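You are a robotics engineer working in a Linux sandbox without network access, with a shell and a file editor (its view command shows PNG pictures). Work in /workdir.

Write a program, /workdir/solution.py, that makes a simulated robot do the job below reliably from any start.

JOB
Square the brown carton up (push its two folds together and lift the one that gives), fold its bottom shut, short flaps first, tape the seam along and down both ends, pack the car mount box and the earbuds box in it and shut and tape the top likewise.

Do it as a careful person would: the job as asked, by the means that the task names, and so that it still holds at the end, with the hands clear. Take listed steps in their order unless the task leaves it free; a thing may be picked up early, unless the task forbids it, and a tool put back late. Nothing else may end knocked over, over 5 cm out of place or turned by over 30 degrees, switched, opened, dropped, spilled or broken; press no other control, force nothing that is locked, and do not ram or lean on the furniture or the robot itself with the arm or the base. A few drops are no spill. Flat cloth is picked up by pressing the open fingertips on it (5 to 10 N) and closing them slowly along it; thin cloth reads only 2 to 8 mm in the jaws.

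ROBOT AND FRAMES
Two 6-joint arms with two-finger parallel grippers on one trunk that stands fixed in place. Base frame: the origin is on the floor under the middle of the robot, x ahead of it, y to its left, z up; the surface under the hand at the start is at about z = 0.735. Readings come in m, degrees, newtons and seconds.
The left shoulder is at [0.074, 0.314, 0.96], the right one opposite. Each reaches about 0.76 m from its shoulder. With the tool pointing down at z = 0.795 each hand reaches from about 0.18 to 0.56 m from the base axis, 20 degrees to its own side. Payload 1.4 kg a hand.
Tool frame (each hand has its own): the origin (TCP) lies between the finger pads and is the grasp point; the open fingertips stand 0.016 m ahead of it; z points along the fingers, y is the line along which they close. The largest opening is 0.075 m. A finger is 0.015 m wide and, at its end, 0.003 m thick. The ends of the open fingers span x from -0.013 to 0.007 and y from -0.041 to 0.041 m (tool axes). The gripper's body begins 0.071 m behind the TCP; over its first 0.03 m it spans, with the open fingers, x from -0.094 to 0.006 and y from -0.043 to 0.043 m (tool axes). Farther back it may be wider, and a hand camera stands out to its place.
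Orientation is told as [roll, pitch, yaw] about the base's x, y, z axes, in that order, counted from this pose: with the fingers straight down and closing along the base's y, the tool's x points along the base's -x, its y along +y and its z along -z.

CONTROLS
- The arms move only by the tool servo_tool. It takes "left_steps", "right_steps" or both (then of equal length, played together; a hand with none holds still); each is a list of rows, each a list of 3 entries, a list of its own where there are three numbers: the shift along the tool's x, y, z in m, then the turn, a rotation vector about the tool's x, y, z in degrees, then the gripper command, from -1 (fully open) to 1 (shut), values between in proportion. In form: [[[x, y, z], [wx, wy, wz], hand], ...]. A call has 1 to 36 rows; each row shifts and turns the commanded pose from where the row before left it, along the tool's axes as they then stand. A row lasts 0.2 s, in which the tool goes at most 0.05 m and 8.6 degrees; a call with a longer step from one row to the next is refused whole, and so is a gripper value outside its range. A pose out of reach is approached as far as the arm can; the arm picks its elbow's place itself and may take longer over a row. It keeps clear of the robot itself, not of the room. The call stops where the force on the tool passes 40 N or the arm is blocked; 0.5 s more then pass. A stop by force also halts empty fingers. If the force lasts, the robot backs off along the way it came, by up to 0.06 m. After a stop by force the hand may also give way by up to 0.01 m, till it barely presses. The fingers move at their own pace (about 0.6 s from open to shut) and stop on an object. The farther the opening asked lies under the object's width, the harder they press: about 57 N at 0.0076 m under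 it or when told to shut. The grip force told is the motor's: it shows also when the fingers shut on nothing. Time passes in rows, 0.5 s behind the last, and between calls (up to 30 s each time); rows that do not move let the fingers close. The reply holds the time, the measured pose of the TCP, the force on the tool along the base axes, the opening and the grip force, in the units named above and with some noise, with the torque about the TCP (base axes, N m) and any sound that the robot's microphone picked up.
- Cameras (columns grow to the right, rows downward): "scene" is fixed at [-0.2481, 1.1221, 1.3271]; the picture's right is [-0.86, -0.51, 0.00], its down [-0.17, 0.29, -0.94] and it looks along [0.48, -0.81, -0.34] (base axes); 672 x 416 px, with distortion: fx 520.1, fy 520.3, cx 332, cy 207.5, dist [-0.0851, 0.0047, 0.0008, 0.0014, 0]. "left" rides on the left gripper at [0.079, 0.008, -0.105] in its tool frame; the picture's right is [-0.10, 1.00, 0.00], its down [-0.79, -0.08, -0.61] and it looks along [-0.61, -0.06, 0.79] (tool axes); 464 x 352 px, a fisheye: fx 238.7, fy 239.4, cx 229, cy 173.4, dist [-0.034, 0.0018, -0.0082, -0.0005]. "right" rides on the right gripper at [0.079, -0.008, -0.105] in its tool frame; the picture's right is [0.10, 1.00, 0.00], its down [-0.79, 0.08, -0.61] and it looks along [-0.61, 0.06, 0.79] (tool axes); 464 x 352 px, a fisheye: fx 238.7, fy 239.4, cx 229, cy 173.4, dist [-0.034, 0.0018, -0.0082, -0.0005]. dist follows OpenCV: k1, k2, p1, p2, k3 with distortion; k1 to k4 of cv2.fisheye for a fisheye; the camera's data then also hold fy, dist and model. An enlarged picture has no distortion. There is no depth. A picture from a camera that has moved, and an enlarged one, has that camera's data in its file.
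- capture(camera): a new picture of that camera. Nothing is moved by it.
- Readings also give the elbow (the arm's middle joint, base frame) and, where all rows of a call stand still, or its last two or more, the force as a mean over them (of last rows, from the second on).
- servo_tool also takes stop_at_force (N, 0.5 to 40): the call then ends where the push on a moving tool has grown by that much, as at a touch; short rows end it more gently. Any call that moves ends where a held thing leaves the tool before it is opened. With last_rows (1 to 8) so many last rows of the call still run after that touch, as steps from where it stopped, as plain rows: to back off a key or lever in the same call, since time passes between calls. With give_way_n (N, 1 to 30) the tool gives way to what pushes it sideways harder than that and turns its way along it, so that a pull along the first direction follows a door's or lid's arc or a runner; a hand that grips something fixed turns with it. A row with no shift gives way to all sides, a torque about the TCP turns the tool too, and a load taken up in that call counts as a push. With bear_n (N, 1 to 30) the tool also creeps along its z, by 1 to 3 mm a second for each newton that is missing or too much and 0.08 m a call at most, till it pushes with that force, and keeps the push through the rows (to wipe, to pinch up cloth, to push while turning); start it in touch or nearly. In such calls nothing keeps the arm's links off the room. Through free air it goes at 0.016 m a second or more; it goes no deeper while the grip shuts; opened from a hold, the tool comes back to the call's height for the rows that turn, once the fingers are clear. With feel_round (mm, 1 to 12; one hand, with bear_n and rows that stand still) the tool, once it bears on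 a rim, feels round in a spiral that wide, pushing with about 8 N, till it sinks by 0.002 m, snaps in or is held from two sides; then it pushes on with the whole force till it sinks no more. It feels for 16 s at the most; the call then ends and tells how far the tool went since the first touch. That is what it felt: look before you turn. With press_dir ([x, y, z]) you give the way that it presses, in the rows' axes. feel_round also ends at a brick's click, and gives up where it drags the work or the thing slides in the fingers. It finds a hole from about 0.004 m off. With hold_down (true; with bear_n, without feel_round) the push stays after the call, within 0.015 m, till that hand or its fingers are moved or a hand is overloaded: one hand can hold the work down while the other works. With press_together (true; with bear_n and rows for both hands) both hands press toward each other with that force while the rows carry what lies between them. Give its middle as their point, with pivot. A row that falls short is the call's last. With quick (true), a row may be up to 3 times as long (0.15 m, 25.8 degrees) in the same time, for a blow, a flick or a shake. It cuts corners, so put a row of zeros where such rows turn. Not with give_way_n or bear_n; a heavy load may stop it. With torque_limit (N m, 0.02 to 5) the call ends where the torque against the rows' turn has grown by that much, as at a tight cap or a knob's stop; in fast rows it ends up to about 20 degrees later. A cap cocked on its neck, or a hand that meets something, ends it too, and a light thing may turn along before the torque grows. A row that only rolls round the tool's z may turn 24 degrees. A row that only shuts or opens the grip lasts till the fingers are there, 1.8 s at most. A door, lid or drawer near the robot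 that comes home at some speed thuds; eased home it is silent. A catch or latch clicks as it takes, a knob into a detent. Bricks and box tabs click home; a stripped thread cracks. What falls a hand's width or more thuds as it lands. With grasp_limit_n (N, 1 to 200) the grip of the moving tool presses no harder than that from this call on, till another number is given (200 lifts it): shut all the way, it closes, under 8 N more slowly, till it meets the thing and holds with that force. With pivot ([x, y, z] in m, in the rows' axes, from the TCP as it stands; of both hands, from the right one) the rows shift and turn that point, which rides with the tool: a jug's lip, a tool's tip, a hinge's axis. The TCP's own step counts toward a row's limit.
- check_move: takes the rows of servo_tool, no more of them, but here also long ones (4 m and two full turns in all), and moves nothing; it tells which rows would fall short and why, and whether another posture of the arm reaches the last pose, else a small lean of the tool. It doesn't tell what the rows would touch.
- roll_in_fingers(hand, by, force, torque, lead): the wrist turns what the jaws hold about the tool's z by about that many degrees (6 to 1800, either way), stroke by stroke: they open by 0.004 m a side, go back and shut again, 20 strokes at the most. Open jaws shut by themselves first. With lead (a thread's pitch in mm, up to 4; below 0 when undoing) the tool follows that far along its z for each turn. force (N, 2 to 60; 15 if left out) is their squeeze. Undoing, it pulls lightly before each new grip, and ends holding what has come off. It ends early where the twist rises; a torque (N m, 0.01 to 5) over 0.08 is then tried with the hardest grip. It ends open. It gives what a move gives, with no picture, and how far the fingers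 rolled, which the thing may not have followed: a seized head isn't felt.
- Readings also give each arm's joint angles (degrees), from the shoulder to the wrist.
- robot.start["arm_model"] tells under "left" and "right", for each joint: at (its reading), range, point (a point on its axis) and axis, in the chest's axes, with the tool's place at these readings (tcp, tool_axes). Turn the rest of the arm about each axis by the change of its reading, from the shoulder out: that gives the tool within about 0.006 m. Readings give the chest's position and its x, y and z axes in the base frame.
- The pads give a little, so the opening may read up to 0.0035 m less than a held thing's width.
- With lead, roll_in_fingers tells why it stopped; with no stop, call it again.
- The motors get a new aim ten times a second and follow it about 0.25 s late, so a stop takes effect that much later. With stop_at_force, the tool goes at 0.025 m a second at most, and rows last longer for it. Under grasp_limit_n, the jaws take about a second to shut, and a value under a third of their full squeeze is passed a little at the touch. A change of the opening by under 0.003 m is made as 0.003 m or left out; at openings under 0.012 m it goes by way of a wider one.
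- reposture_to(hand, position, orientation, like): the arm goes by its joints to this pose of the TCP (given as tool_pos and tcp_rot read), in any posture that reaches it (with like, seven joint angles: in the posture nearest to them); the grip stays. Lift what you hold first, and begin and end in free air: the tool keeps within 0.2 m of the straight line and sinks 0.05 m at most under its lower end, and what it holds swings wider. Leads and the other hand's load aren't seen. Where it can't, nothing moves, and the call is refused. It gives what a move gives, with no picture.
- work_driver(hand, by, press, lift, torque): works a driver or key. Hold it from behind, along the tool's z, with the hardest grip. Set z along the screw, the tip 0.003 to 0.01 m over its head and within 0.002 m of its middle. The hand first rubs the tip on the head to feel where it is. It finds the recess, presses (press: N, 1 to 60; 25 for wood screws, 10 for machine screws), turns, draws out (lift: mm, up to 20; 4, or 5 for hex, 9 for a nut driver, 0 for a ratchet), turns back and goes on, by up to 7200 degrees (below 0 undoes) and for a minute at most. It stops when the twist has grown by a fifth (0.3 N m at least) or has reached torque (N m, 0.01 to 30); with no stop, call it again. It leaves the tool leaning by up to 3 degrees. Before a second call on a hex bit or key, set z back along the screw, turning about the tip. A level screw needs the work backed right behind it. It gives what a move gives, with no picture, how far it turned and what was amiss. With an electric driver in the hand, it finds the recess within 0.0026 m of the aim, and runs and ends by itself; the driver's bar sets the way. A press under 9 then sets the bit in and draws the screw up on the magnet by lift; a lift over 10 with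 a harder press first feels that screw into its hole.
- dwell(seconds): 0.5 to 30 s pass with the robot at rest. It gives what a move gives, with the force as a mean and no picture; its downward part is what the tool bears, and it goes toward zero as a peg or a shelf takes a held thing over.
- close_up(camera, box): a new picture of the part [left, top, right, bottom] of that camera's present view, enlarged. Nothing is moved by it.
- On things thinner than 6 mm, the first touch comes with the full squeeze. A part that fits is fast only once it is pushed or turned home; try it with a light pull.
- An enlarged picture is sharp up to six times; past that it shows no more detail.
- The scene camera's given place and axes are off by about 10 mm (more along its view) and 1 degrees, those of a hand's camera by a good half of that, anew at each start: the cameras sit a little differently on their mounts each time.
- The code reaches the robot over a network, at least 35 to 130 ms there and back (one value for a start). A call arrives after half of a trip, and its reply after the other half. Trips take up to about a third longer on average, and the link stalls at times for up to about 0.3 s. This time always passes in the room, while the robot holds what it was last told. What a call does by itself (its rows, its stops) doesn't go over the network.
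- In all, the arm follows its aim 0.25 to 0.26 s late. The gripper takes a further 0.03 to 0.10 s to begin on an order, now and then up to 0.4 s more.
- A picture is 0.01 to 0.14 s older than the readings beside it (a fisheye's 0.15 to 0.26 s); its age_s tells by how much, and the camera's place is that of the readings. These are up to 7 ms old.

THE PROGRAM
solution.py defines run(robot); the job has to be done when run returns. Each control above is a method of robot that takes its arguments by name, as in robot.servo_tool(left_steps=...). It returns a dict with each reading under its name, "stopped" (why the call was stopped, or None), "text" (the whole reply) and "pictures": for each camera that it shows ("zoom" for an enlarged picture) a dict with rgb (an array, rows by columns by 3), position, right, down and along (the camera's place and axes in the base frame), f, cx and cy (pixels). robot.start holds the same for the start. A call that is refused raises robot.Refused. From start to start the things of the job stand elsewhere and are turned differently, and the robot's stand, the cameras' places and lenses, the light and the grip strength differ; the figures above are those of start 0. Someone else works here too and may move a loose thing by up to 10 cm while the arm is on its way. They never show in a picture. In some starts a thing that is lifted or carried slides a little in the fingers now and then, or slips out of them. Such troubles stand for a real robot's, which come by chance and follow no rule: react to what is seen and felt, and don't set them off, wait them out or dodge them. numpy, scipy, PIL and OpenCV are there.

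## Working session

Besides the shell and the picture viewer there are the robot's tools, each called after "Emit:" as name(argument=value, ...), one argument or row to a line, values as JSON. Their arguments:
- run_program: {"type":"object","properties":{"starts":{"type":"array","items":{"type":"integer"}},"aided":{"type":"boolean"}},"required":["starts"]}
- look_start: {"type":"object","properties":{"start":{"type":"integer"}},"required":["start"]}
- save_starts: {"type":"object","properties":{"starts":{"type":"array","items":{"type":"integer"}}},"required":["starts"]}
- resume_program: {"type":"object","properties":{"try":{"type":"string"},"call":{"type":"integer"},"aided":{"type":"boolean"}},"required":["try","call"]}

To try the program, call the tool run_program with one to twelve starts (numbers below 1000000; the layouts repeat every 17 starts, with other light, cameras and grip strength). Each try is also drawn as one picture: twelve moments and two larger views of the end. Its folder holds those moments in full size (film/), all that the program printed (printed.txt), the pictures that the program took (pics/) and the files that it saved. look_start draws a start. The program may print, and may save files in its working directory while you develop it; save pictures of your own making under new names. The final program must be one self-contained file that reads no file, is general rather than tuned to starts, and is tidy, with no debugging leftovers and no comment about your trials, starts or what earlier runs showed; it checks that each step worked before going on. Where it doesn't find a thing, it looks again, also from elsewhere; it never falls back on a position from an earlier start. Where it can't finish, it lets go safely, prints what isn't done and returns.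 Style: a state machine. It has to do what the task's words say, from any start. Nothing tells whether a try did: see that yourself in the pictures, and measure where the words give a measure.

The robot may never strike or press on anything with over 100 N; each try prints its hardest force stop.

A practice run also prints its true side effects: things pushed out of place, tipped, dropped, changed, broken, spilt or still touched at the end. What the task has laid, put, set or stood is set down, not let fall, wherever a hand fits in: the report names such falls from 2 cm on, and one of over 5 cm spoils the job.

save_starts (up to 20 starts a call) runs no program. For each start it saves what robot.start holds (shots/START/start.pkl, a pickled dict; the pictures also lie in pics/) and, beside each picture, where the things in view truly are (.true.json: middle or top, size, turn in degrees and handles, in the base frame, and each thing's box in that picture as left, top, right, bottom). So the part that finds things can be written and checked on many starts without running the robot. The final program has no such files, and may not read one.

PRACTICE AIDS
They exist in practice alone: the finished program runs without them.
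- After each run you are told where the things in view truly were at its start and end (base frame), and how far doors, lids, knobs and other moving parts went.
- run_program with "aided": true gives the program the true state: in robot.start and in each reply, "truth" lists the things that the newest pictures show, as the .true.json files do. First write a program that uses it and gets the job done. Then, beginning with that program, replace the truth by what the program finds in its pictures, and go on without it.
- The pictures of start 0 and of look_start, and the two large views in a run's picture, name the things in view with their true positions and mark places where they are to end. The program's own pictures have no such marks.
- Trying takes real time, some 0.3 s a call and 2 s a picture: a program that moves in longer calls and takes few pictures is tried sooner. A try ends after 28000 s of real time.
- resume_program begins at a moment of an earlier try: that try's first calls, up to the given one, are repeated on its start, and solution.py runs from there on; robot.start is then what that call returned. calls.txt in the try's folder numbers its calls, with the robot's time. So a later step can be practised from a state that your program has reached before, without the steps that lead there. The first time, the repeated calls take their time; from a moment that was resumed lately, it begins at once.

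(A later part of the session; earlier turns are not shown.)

```bash
cd /workdir; cat mock/model.py mock/bot.py mock/run.py mock/run2.py; cat src/s6.py src/vt.py src/c4.py
```

```text
"""Offline stand-in for the work cell, built from measurements of the pictures and readings."""
import numpy as np, mujoco
from scipy.spatial.transform import Rotation as Rot
from scipy.spatial import ConvexHull
import cv2
def s(v): return ' '.join('%.5f'%x for x in np.ravel(v))
def quat(R): return s(Rot.from_matrix(R).as_quat()[[3,0,1,2]])
def Rz(a): return Rot.from_euler('z',a,degrees=True).as_matrix()
FING=[(-.008,0,.016),(.006,0,.016),(-.008,.003,.016),(.006,.003,.016),(-.013,0,.011),(-.088,0,-.057),(.006,0,-.066),(-.088,0,-.066),(.006,.03,-.066),(.006,.03,-.058),(-.088,.028,-.066),(-.088,.028,-.058)]
def arm(h):
    sg=1 if h=='right' else -1; c='contype="%d" conaffinity="%d"'%((2,5) if sg>0 else (4,3))
    k='rgba=".2 .2 .22 1" '+c; w='rgba=".9 .9 .9 1" '+c
    J=lambda i,ax,fr,d: f'<joint name="{h}{i}" axis="{s(ax)}" frictionloss="{fr}" damping="{d}" armature="{0.03 if i<3 else 0.004}" solimpfriction=".99 .999 .001" solreffriction=".004 1"/>'
    return f'''<body pos="0.06 {-0.3*sg} 0.96" gravcomp="1">{J(0,(0,0,sg),.8,5)}<geom type="cylinder" size=".035 .035" pos="0 0 0" {k} mass=".3"/>
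<body pos=".02 0 0" gravcomp="1">{J(1,(0,1,0),1.,5)}<geom name="{h}_upper" type="capsule" fromto="0 0 .03 0 0 .264" size=".036" {w} mass="1.2"/>
<body pos="0 0 .264" gravcomp="1">{J(2,(0,1,0),1.,5)}<geom name="{h}_fore" type="capsule" fromto=".03 0 .06 .245 0 .06" size=".031" {w} mass=".9"/>
<body pos=".245 0 .06" gravcomp="1">{J(3,(0,1,0),.12,1.2)}<geom name="{h}_w4" type="cylinder" fromto=".04 0 -.074 .098 0 -.074" size=".031" {k} mass=".35"/><geom name="{h}_w4b" type="box" pos=".05 0 -.03" size=".025 .028 .025" {k} mass=".05"/>
<body pos="0 0 -.074" gravcomp="1">{J(4,(-sg,0,0),.1,1.0)}<geom name="{h}_w5" type="cylinder" fromto="0 0 .03 0 0 -.035" size=".031" {k} mass=".35"/>
<body gravcomp="1">{J(5,(0,0,-sg),.06,.6)}<body name="{h}" pos="-.044 0 -.1663" quat="0 0 1 0" gravcomp="1"><site name="{h}"/>
<geom name="{h}_motor" type="cylinder" fromto="-.044 0 -.131 -.044 0 -.085" size=".031" {k} mass=".35"/>
<geom name="{h}_body" type="box" pos="-.044 0 -.079" size=".048 .043 .008" {k} mass=".1"/>
<geom name="{h}_stalk" type="capsule" fromto="-.015 0 -.118 .08 0 -.118" size=".006" {k} mass=".01"/>
<geom name="{h}_cam" type="box" pos=".087 {-.008*sg} -.116" size=".013 .013 .013" euler="0 -37 0" {k} mass=".03"/>
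<body gravcomp="1"><joint name="{h}a" type="slide" axis="0 1 0" range="0 .0375" damping="120" armature=".5"/><geom name="{h}_fa" type="mesh" mesh="fa" {k} mass=".05" friction="1 .004 .0001" condim="4"/></body>
<body gravcomp="1"><joint name="{h}b" type="slide" axis="0 -1 0" range="0 .0375" damping="120" armature=".5"/><geom name="{h}_fb" type="mesh" mesh="fb" {k} mass=".05" friction="1 .004 .0001" condim="4"/></body>
</body></body></body></body></body></body></body>'''
L,W,H,FL,T=.22,.15,.101,.076,.0036
def carton(pos,yaw,P):
    col='rgba=".75 .56 .33 1" friction=".5 .002 .0001" contype="8" conaffinity="15"'
    def panel(name,ln,long):
        hh=H/2 if long else H/2-.004; m=.55
        o=f'<geom name="{name}" type="box" pos="{ln/2} 0 0" size="{ln/2-.002} {hh} {T/2}" mass="{ln*H*m}" {col}/>'
        for e,sg in (('bottom',-1),('top',1)):
            fl=FL if long else FL-.003
            o+=f'<body name="{name} {e} flap" pos="{ln/2} {sg*hh} 0"><joint name="{name} {e} flap" axis="{sg} 0 0" range="-150 150" damping=".002" armature="2e-5"/><geom name="{name} {e} flap" type="box" pos="0 {sg*fl/2} 0" size="{ln/2-(.001 if long else .005)} {fl/2-.0005} {T/2}" mass="{ln*FL*m}" {col}/></body>'
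        return o
    j=lambda n,r:f'<joint name="{n}" axis="0 -1 0" range="{r}" damping=".003" armature="1e-4"/>'
    return f'''<body name="carton" pos="{s(pos)}" quat="{quat(Rz(yaw))}"><freejoint name="carton"/><body pos="{-L/2} 0 0" name="front">{panel('front',L,1)}
<body name="right" pos="{L} 0 0">{j('right wall','2 178')}{panel('rightw',W,0)}<body name="back" pos="{W} 0 0">{j('back wall','0 180')}{panel('back',L,1)}
<body name="leftw" pos="{L} 0 0">{j('left wall','0 180')}{panel('leftw',W,0)}</body></body></body></body></body>'''.replace('name="right" pos','name="rightw" pos')
def gun(pos,yaw):
    c='contype="1" conaffinity="7"'
    return f'''<body name="gun" pos="{s(pos)}" quat="{quat(Rz(yaw))}"><freejoint name="gun"/>
<geom name="handle" type="box" size=".0635 .0125 .015" rgba=".8 .1 .1 1" mass=".06" {c} friction=".8 .004 .0001"/>
<geom name="roll" type="cylinder" pos=".1205 .024 0" size=".0525 .024" rgba=".8 .5 .1 1" mass=".16" {c} friction=".5"/>
<geom name="roller" type="cylinder" pos=".2235 -.034 0" size=".012 .026" rgba=".1 .1 .1 1" mass=".02" {c} friction=".1" priority="1"/>
<geom name="blade" type="box" pos=".208 -.014 0" euler="0 0 47" size=".0063 .0006 .025" rgba=".9 .9 .9 1" mass=".005" {c}/>
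<geom name="plate" type="mesh" mesh="plate" rgba=".6 .6 .6 1" mass=".08" {c} friction=".5"/></body>'''
def xml(lay,P=None):
    bx,by=lay['board']
    def box(n,sz,col,m):
        x,y,a=lay[n]; return f'<body name="{n}" pos="{x} {y} {.741+sz[2]/2}" quat="{quat(Rz(a))}"><freejoint name="{n}"/><geom name="{n}" type="box" size="{s(np.array(sz)/2)}" rgba="{col}" mass="{m}" contype="1" conaffinity="7" friction=".6"/></body>'
    pl=[(x,y,z) for x,y in ((.048,-.02),(.048,.037),(.15,.04),(.208,-.0135),(.228,-.03),(.222,-.04)) for z in (-.029,-.027)]
    ex=''.join(f'<exclude body1="{a}" body2="{b}"/>' for a,b in (('front','leftw'),('front','back'),('rightw','leftw')))
    walls=['front','rightw','back','leftw']
    for w in walls:
        for w2 in walls:
            for e in ('bottom','top'):
                if w!=w2: ex+=f'<exclude body1="{w}" body2="{w2} {e} flap"/>'
    return f'''<mujoco><compiler angle="degree"/><option timestep=".002" integrator="implicitfast" cone="elliptic" impratio="10" noslip_iterations="2"><flag multiccd="enable"/></option>
<default><geom solref=".005 1" solimp=".95 .99 .001"/></default>
<asset><mesh name="fa" vertex="{s(FING)}"/><mesh name="fb" vertex="{s(np.array(FING)*[1,-1,1])}"/><mesh name="plate" vertex="{s(pl)}"/></asset>
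<worldbody><geom name="table" type="box" pos="{bx+.15} {by} .715" size=".41 .58 .02" rgba=".95 .95 .92 1" contype="1" conaffinity="7" friction=".5"/>
<geom name="board" type="box" pos="{bx} {by} .736" size=".23 .49 .005" rgba=".55 .58 .62 1" contype="1" conaffinity="7" friction=".5"/>
<geom name="stand" type="box" pos="0 0 .835" size=".148 .43 .035" rgba=".15 .15 .17 1" contype="1" conaffinity="7"/>
<geom name="leaflet" type="box" pos="{bx+.35} {by-.04} .868" euler="0 30 0" size=".002 .2 .145" rgba="1 1 1 1" contype="1" conaffinity="7"/>
{arm('left')}{arm('right')}{carton((*lay['carton'][:2],.743),lay['carton'][2],P)}{gun((*lay['gun'][:2],.77),lay['gun'][2])}
{box('car mount box',(.055,.105,.048),'.5 .2 .6 1',.15)}{box('earbuds box',(.054,.075,.032),'.95 .7 .1 1',.06)}</worldbody>
<contact>{ex}</contact>
<equality><joint joint1="back wall" joint2="right wall" polycoef="3.14159 -1 0 0 0" solref=".004 1" solimp=".99 .999 .001"/><joint joint1="left wall" joint2="right wall" solref=".004 1" solimp=".99 .999 .001"/>
<joint joint1="lefta" joint2="leftb" solref=".004 1" solimp=".99 .999 .001"/><joint joint1="righta" joint2="rightb" solref=".004 1" solimp=".99 .999 .001"/></equality></mujoco>'''
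def hulls(m):
    out=[]
        t,z=m.geom_type[g],m.geom_size[g]; a=np.arange(10)*np.pi/5; ring=np.c_[np.cos(a),np.sin(a),0*a]*z[0]
        if t==6: v=np.array([(x,y,w) for x in(-1,1) for y in(-1,1) for w in(-1,1)])*z
        elif t==5: v=np.r_[ring+[0,0,z[1]],ring-[0,0,z[1]]]
        elif t==3: v=np.r_[ring+[0,0,z[1]],ring-[0,0,z[1]],ring*.6+[0,0,z[1]+z[0]*.8],ring*.6-[0,0,z[1]+z[0]*.8]]
        else: i=m.geom_dataid[g]; v=m.mesh_vert[m.mesh_vertadr[i]:m.mesh_vertadr[i]+m.mesh_vertnum[i]].astype(float)
        hl=ConvexHull(v); eq=np.unique(hl.equations.round(5),axis=0); faces=[]
        for e in eq:
            p=v[abs(v@e[:3]+e[3])<2e-5]
            if len(p)<3: continue
            c=p.mean(0);u=(p[0]-c);u/=np.linalg.norm(u)+1e-12;w=np.cross(e[:3],u)
            faces.append((p[np.argsort(np.arctan2((p-c)@w,(p-c)@u))],e[:3]))
        out.append(faces)
    return out
def view(pos,at,f=620,size=(520,400)):
    al=np.array(at,float)-pos;al/=np.linalg.norm(al);r=np.cross(al,[0,0,1]);r/=np.linalg.norm(r)
    return dict(position=np.array(pos,float),along=al,right=r,down=np.cross(al,r),f=f,cx=size[0]/2,cy=size[1]/2,size=size)
def render(m,d,Hs,cam,hide=()):
    w,h=cam['size'];img=np.full((h,w,3),60,np.uint8);zb=np.zeros((h,w),np.float32);ids=np.zeros((h,w),np.int32);n=0
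    C=np.array([cam['right'],cam['down'],cam['along']]);U,V=np.meshgrid((np.arange(w)-cam['cx'])/cam['f'],(np.arange(h)-cam['cy'])/cam['f'])
    for g,faces in enumerate(Hs):
        if any(k in (m.geom(g).name or '') for k in hide): continue
        R=C@d.geom_xmat[g].reshape(3,3);p=C@(d.geom_xpos[g]-cam['position'])
        for P,nr in faces:
            Q=P@R.T+p;N=R@nr;dd=N@Q[0]
            if dd>=0: continue
            if Q[:,2].min()<.02:
                o=[]
                for a,b in zip(Q,np.roll(Q,-1,0)):
                    if a[2]>=.02:o.append(a)
                    if (a[2]>=.02)!=(b[2]>=.02):o.append(a+(b-a)*(.02-a[2])/(b[2]-a[2]))
                if len(o)<3: continue
                Q=np.array(o)
            uv=Q[:,:2]/Q[:,2:]*cam['f']+[cam['cx'],cam['cy']]
            x0,y0=np.maximum(uv.min(0).astype(int),0);x1,y1=np.minimum(uv.max(0).astype(int)+2,[w,h])
            if x1<=x0 or y1<=y0: continue
            k=np.zeros((y1-y0,x1-x0),np.uint8);cv2.fillConvexPoly(k,np.round((uv-[x0,y0])*8).astype(np.int32),1,shift=3)
            sl=np.s_[y0:y1,x0:x1];iz=np.minimum((N[0]*U[sl]+N[1]*V[sl]+N[2])/dd,1/Q[:,2].min());ok=(k>0)&(iz>zb[sl]);n+=1
            zb[sl][ok]=iz[ok];ids[sl][ok]=g+1
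            img[sl][ok]=np.clip((m.geom_rgba[g,[2,1,0]]*.85+.12)*255*(.7+.35*(C.T@N)@[-.35,.3,.88]),0,255)
    e=(ids!=np.roll(ids,1,0))|(ids!=np.roll(ids,1,1));img[e]//=2
    return img
import sys,json,pickle,copy,os
sys.path.insert(0,os.path.dirname(__file__))
from model import *
_g={};exec(open('/workdir/src/x_lib.py').read(),_g)
ik,rpy,to_rpy,rv,to_rv,QLO,QHI=[_g[k] for k in 'ik rpy to_rpy rv to_rv QLO QHI'.split()]
REF=np.array([0,0,90,90,90,0.]);KP=np.array([80,80,80,11,11,11.]);HANDS=('left','right')
BOARD={0:(.485,-.085),7:(.535,-.092)}
def layout(n):
    n%=17;T={}
    for c in ('scene','left','right'):
        for t in json.load(open(f'/workdir/shots/{n}/pics/000_{c}.true.json'))['things']: T[t['name']]=t
    f=lambda k:(*T[k]['centre'][:2],T[k]['yaw'])
    b=T['packing board']['centre'][:2] if 'packing board' in T else BOARD[n]
    lay={'board':b,'carton':f('brown carton'),'gun':(b[0]-.097,b[1]-.385,10.),'car mount box':f('car mount box'),'earbuds box':f('earbuds box')}
    S=pickle.load(open(f'/workdir/shots/{n}/start.pkl','rb'));lay['q']={h:np.delete(S[h+'_joint angles'],2) for h in HANDS}
    return lay
FLAPS=[f'{w} {e} flap' for w in('front','rightw','back','leftw') for e in('bottom','top')]
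class Refused(Exception): pass
class Mock:
    Refused=Refused
    def __init__(s,n=0,lay=None,err=0,seed=0,film=2.0):
        lay={**layout(n),**(lay or {})};s.lay=lay;s.rng=np.random.default_rng(seed)
        s.m=m=mujoco.MjModel.from_xml_string(xml(lay));s.d=d=mujoco.MjData(m);s.H=hulls(m)
        s.qa={h:np.array([m.joint(f'{h}{i}').qposadr[0] for i in range(6)]) for h in HANDS}
        s.va={h:np.array([m.joint(f'{h}{i}').dofadr[0] for i in range(6)]) for h in HANDS}
        s.off={h:np.radians(s.rng.normal(size=6)*[.3,.4,.4,1.5,1.5,2])*err for h in HANDS}
        s.cmd={};s.grip={h:-1. for h in HANDS};s.glim={h:57. for h in HANDS};s.aim={};s.qt={}
        for h in HANDS:
            s.qt[h]=np.radians(lay['q'][h]-REF);s.aim[h]=s.qt[h].copy();d.qpos[s.qa[h]]=s.qt[h]+s.off[h]
            d.joint(h+'a').qpos=d.joint(h+'b').qpos=.0375;m.jnt_stiffness[[m.joint(f'{h}{i}').id for i in range(6)]]=KP;m.qpos_spring[s.qa[h]]=d.qpos[s.qa[h]]
        d.joint('right wall').qpos=d.joint('left wall').qpos=np.radians(2);d.joint('back wall').qpos=np.radians(178)
        s.d2=mujoco.MjData(m);s.frames=[];s.film=film;s.nextf=0;s.hits={};s.calls=0;s.pics=0;s.hook=None
        s.cams=[view((.15,.62,1.3),(.42,-.05,.84)),view((1.0,-.45,1.35),(.40,-.05,.84))]
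        s.aff=0;s.hinges();mujoco.mj_forward(m,d)
        for h in HANDS: s.cmd[h]=s.read(h)
        s.run(.3);s.start=s.reply()
    def hinges(s):
        m=s.m;j=m.joint('right wall');m.jnt_stiffness[j.id]=.15;m.dof_frictionloss[j.dofadr]=.05;m.qpos_spring[j.qposadr]=1.35
        m.dof_solimp[j.dofadr]=[.99,.999,.001,.5,2];m.dof_solref[j.dofadr]=[.004,1]
        for f in FLAPS:
            j=m.joint(f);m.jnt_stiffness[j.id]=.02;m.dof_frictionloss[j.dofadr]=.03;m.dof_solimp[j.dofadr]=[.99,.999,.001,.5,2];m.dof_solref[j.dofadr]=[.004,1]
    def creases(s):
        a=15 if s.d.joint('right wall').qpos[0]>.5 else 7
        if a!=s.aff:
            s.aff=a
            for g in range(s.m.ngeom):
                if s.m.geom_contype[g]==8: s.m.geom_conaffinity[g]=a
    def read(s,h):
        s.d2.qpos[:]=s.d.qpos;s.d2.qpos[s.qa[h]]-=s.off[h];mujoco.mj_kinematics(s.m,s.d2);t=s.d2.site(h)
        return t.xpos.copy(),t.xmat.reshape(3,3).copy()
    def true(s,h): t=s.d.site(h);return t.xpos.copy(),t.xmat.reshape(3,3).copy()
    def body(s,n): t=s.d.body(n);return t.xpos.copy(),t.xmat.reshape(3,3).copy()
    def wrench(s,h):
        J=np.zeros((6,s.m.nv));mujoco.mj_jacSite(s.m,s.d,J[:3],J[3:],s.m.site(h).id);J=J[:,s.va[h]]
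        tau=KP*(s.m.qpos_spring[s.qa[h]]-s.d.qpos[s.qa[h]])-s.m.dof_damping[s.va[h]]*s.d.qvel[s.va[h]]
        return -np.linalg.solve(J@J.T+1e-3*np.eye(6),J@tau)
    def run(s,T):
        m,d=s.m,s.d
        for _ in range(int(round(T/.01))):
            for h in HANDS:
                s.aim[h]+=(s.qt[h]-s.aim[h])*.07;m.qpos_spring[s.qa[h]]=s.aim[h]+s.off[h]
                o=d.joint(h+'a').qpos[0]*2;want=.075*(1-s.grip[h])/2-(.008 if s.grip[h]>.995 else 0)
                f=np.clip((want-o)*7500,-s.glim[h],57);f=np.clip(f,-s.glim[h],15)
                if abs(d.joint(h+'a').qvel[0])>.062: f=np.clip(f,-7,7)
                d.joint(h+'a').qfrc_applied=d.joint(h+'b').qfrc_applied=f
            s.creases();mujoco.mj_step(m,d,5)
            if s.hook: s.hook(s)
            if s.film and d.time>=s.nextf: s.nextf=d.time+s.film;s.frames.append((d.time,d.qpos.copy()))
        f=np.zeros(6)
        for i in range(d.ncon):
            a,b=[m.geom(g).name for g in d.contact.geom[i]];ra,rb=[x.startswith(('left_','right_')) for x in(a,b)]
            fa,fb=[x.endswith(('_fa','_fb')) for x in(a,b)]
            if (ra and not fa) or (rb and not fb) or (ra and rb) or ((ra or rb) and ({a,b}&{'stand','leaflet'})) or 'leaflet' in(a,b) and 'table' not in (a,b):
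                mujoco.mj_contactForce(m,d,i,f)
                if f[0]>.05:
                    k=tuple(sorted((a,b)));o=s.hits.get(k,(round(d.time,1),0,0));s.hits[k]=(o[0],round(d.time,1),round(float(max(o[2],f[0])),1))
    def truth(s):
        d=s.d;p,R=s.body('carton');out=[dict(name='brown carton',centre=p.round(3).tolist(),yaw=round(np.degrees(np.arctan2(R[1,0],R[0,0]))),tilt=round(np.degrees(np.arccos(np.clip(R[2,2],-1,1)))))]
        for f in FLAPS+['right wall']: out.append(dict(name='brown carton '+f.replace('w ',' '),now=float(np.degrees(d.joint(f).qpos[0]))))
        return out
    def reply(s,stopped=None):
        r=dict(stopped=stopped,text='',time_s=round(s.d.time,1),pictures={},truth=s.truth())
        for h in HANDS:
            p,R=s.read(h);w=s.wrench(h);q=np.degrees(s.d.qpos[s.qa[h]]-s.off[h])+REF
            r.update({h+'_tool_pos':p.round(4).tolist(),h+'_tcp_rot':to_rpy(R).round(1).tolist(),h+'_wrist_force':w[:3].round(1).tolist(),h+'_mean force':w[:3].round(1).tolist(),h+'_torque':w[3:].round(2).tolist(),h+'_opening':round(max(0,s.d.joint(h+'a').qpos[0]*2),4),h+'_finger_force':abs(s.d.joint(h+'a').qfrc_applied[0]),h+'_joint angles':np.insert(q,2,0).round(1).tolist()})
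        return r
    def servo_tool(s,left_steps=None,right_steps=None,stop_at_force=None,grasp_limit_n=None,**kw):
        rows={h:r for h,r in zip(HANDS,(left_steps,right_steps)) if r};n=len(next(iter(rows.values())));s.calls+=1
        if not 1<=n<=36 or any(len(r)!=n for r in rows.values()): raise Refused('rows')
        for h,r in rows.items():
            if grasp_limit_n: s.glim[h]=min(57,grasp_limit_n)
            for a,w,g in r:
                if np.linalg.norm(a)>.0501 or np.linalg.norm(w)>8.61 or abs(g)>1: raise Refused('step %s %s %s'%(a,w,g))
        s.run(.1);f0={h:s.wrench(h)[:3] for h in rows};stop=None
        for i in range(n):
            k=4 if not stop_at_force else max(4,int(np.ceil(max(np.linalg.norm(r[i][0]) for r in rows.values())/.025/.05)))
            if all(not np.any(r[i][0]) and not np.any(r[i][1]) for r in rows.values()) and any(abs(r[i][2]-s.grip[h])>.01 for h,r in rows.items()): k=16
            b={h:s.cmd[h] for h in rows}
            for j in range(1,k+1):
                for h,r in rows.items():
                    p,R=b[h];s.cmd[h]=(p+R@np.array(r[i][0])*j/k,R@rv(np.array(r[i][1])*j/k));s.grip[h]=r[i][2]
                    q,mg=ik(h,*s.cmd[h])
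                    if (mg<0 or abs(np.radians(q-REF)-s.qt[h]).max()>.3) and j==k: print('MOCK: reach t=%.1f'%s.d.time,h,q.round(),round(mg,1))
                    s.qt[h]=np.radians(np.clip(q,QLO,QHI)-REF)
                s.run(.05)
                for h in rows:
                    f=s.wrench(h)[:3];dr=b[h][1]@np.array(rows[h][i][0]);nd=np.linalg.norm(dr)
                    if np.linalg.norm(f)>40: stop='the force on the tool passed its limit'
                    elif stop_at_force and nd>0 and -(f-f0[h])@dr/nd>stop_at_force: stop='touch'
                if stop: break
            if stop: break
        if stop:
            for h in rows: s.cmd[h]=s.read(h);s.qt[h]=s.d.qpos[s.qa[h]]-s.off[h]
        s.run(.55);return s.reply(stop)
    def dwell(s,seconds): s.run(min(seconds,2));return s.reply()
    def capture(s,camera): s.run(.15);s.pics+=1;r=s.reply();r['pictures'][camera]=None;return r
    def shot(s,qpos=None,cams=None,hide=()):
        s.d2.qpos[:]=s.d.qpos if qpos is None else qpos;mujoco.mj_kinematics(s.m,s.d2)
        return [render(s.m,s.d2,s.H,c,hide) for c in cams or s.cams]
    def save(s,fn,n=12,t0=0,t1=1e9,cam=0,cols=4,sc=.75,hide=()):
        F=[f for f in s.frames if t0<=f[0]<=t1]+([(s.d.time,s.d.qpos.copy())] if t1>s.d.time else []);ims=[]
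        for i in np.linspace(0,len(F)-1,n).round().astype(int):
            im=s.shot(F[i][1],[s.cams[cam] if isinstance(cam,int) else cam],hide)[0];im=cv2.resize(im,None,fx=sc,fy=sc,interpolation=cv2.INTER_AREA);cv2.putText(im,'%.1f'%F[i][0],(3,13),0,.45,(0,255,255),1);ims.append(im)
        cv2.imwrite(fn,np.vstack([np.hstack(ims[i:i+cols]) for i in range(0,n,cols)]))
import sys,time;sys.path.insert(0,'/workdir/mock')
from bot import *
g={};exec(open('/workdir/solution.py').read(),g)
r=Mock(int(sys.argv[1]) if len(sys.argv)>1 else 0,film=.5);t=time.time()
try: g['run'](r)
finally:
    print('sim',r.d.time,'real',time.time()-t,r.hits);r.save('/workdir/v/m.png',cam=int(sys.argv[2]) if len(sys.argv)>2 else 0)
import sys,time;sys.path.insert(0,'/workdir/mock')
from bot import *
g={};exec(open('/workdir/solution.py').read(),g)
r=Mock(0,film=.5);t=time.time();d=r.d
for n in('right wall','left wall','back wall'): d.joint(n).qpos=np.pi/2
if sys.argv[1]=='lying': d.joint('carton').qpos[:2]=(.42,.01)
if sys.argv[1]=='up':
    R=g['Ry'](90)@g['Rz'](-90);d.joint('carton').qpos=[float(sys.argv[3])-.075 if len(sys.argv)>3 else .355,0,.868,*Rot.from_matrix(R).as_quat()[[3,0,1,2]]]
r.run(.3);r.start=r.reply()
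try: g['run'](r)
finally:
    print('sim',r.d.time,'real',time.time()-t,r.hits);r.save('/workdir/v/m.png',cam=int(sys.argv[2]) if len(sys.argv)>2 else 0)
exec(open('p/00_base.py').read()); exec(open('p/10_arm.py').read())
np.set_printoptions(precision=3,suppress=True,linewidth=200)
st0={f'{n}_{k}':v for n in('left','right') for k,v in dict(tool_pos=[.3,.3*(1 if n=='left' else -1),.95],tcp_rot=[0,0,0],opening=.075,wrist_force=[0,0,0]).items()}
L,Rt=Arm('left',st0),Arm('right',st0)
BODY=np.array([(x,y,z) for x in(-.094,.006) for y in(-.043,.043) for z in(-.071,-.1)]+[(-.044+.031*np.cos(a),.031*np.sin(a),z) for a in np.arange(8)*np.pi/4 for z in(-.1,-.2)]+[(.087+x,y,-.116+z) for x in(-.016,.016) for y in(-.022,.022) for z in(-.016,.016)]+[(-.088,y,-.06) for y in (-.068,.068)])
def margin(arm,tip,R):
    p=tip-R@TIP; q,m=arm.ik(p,R); B=p+BODY@R.T
    return q,m,np.hypot(np.maximum(B[:,0]-.15,0),np.maximum(B[:,2]-.87,0)).min()*1000,(B[:,2].min()-.741)*1000
if __name__=='__main__':
  res=[]
  for be,cam,p0,x0,x1,cy in itertools.product((45,50,55,60),(1,-1),(-90,-80,-70,-60,-50),(.44,.48,.52),(.36,.40,.44),(-.04,)):
    mm=99;worst=None
    for zs in ((.867,.90,.82),(.82,.86,.795)):
      for k,z in enumerate(zs):
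        for arm in (L,Rt):
            n=-Y*arm.side; d=turn(Y*(p0+45*k))@-UP
            R=frame(n*sin(be)+d*cos(be),x=n*cam)
            q,*m=margin(arm,vec(x0+(x1-x0)*k/2,cy,z)-n*.114,R)
            if min(m[0],m[1]/2,m[2]/2)<mm: mm=min(m[0],m[1]/2,m[2]/2); worst=(q.round(),np.round(m))
    res.append((round(mm,1),be,cam,p0,x0,x1,worst))
  res.sort(key=lambda r:-r[0])
  for r in res[:14]: print(r)
  for r in [r for r in res if r[4]==.44 and r[5]==.44][:5]: print(r)
import glob,json,pickle,base64,sys,time
for f in sorted(glob.glob('/workdir/p/[0-9]*.py')): exec(open(f).read())
np.set_printoptions(precision=3,suppress=True,linewidth=220)
def draw(v,blocks,sc=2,reach=3,rows=None):
    im=cv2.resize(np.ascontiguousarray(v.lens['rgb'][...,::-1]),None,fx=sc,fy=sc,interpolation=cv2.INTER_CUBIC)
    h=cv2.resize(v.hidden,None,fx=sc,fy=sc,interpolation=0)>0; im[h]=im[h]//2+np.uint8([60,0,0])
    e=v.edges(blocks,reach)
    if e:
        P=v.project(placed(blocks,e.owners,e.places))
        for p,s,d in zip(P,e.strength,e.shift): cv2.circle(im,tuple(np.int32(((p+.5)*sc-.5)*4)),3 if sc<2 else 5,(0,255,0) if s>.3 and abs(d)<1 else (0,255,255) if s>.3 else (0,0,255),-1,shift=2)
    return im[:int(rows*sc)] if rows else im
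def mont(ims,cols,fn='/workdir/v/a.png'):
    H,W=max(i.shape[0] for i in ims),max(i.shape[1] for i in ims)
    ims=[cv2.copyMakeBorder(i,0,H-i.shape[0],0,W-i.shape[1],0) for i in ims]; ims+=[ims[0]*0]*(-len(ims)%cols)
    cv2.imwrite(fn,np.vstack([np.hstack(ims[i:i+cols]) for i in range(0,len(ims),cols)]))
def things(L): return {t['name'].replace('brown carton ',''):t for t in L}
exec(open('/workdir/src/vt.py').read())
class Rb: pass
def load(s,ks):
    D=pickle.load(open(f'/workdir/runs/045_start{s}/calib.pkl','rb')); T={}
    for r in D: T.update(things(r['truth']))
    r=Rb(); r.start=D[0]; b=Body(r); e=Eyes(b)
    P={n:[d['pictures'][n] for d in D[1:] if n in d['pictures']] for n in('left','right')}; V=[]
    for k in ks:
        for a in b.arms:
            v=View(P[a.name][k]); pl,ax,_=e.told[a]; t=v.axes@ax.T; a.read_joints=a.told_joints(v.eye-t@pl,t)
        for a in b.arms:
            r.capture=lambda camera:{'pictures':{camera:P[camera][k]}}; V.append(e.take(a))
    return b,e,V,T
if __name__=='__main__':
  for s in map(int,sys.argv[1:]):
    b,e,V,T=load(s,range(16)); t=time.time()
    flat,board,q=e.calibrate(V)
    f,k=vec(*T['brown carton']['centre']),vec(*T['back wall']['centre']); c=(f+k)/2; yaw=atan2(*(k-f)[1::-1]); B=T['packing board']
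    print(s,'%.1fs'%(time.time()-t),'q %.2f'%q,'flat err',(flat-vec(*c[:2],yaw))*[1000,1000,1],'board err',(board-vec(*B['centre'][:2],B['yaw']+90))*[1000,1000,1])
    for a in b.arms: print('  ',a.offset.round(1),(a.shift*1000).round(),((e.mount[a][0]-e.told[a][0])*1000).round(1),'zoom %.3f'%e.mount[a][2])
    pickle.dump(({a.name:(a.offset,a.shift,e.mount[a],e.grey[a]) for a in b.arms},flat,board),open(f'/tmp/c4_{s}.pkl','wb'))
    mont([draw(v,flat_blocks(*flat)+board_blocks(*board),1,rows=265) for v in V[:12]],3)
```

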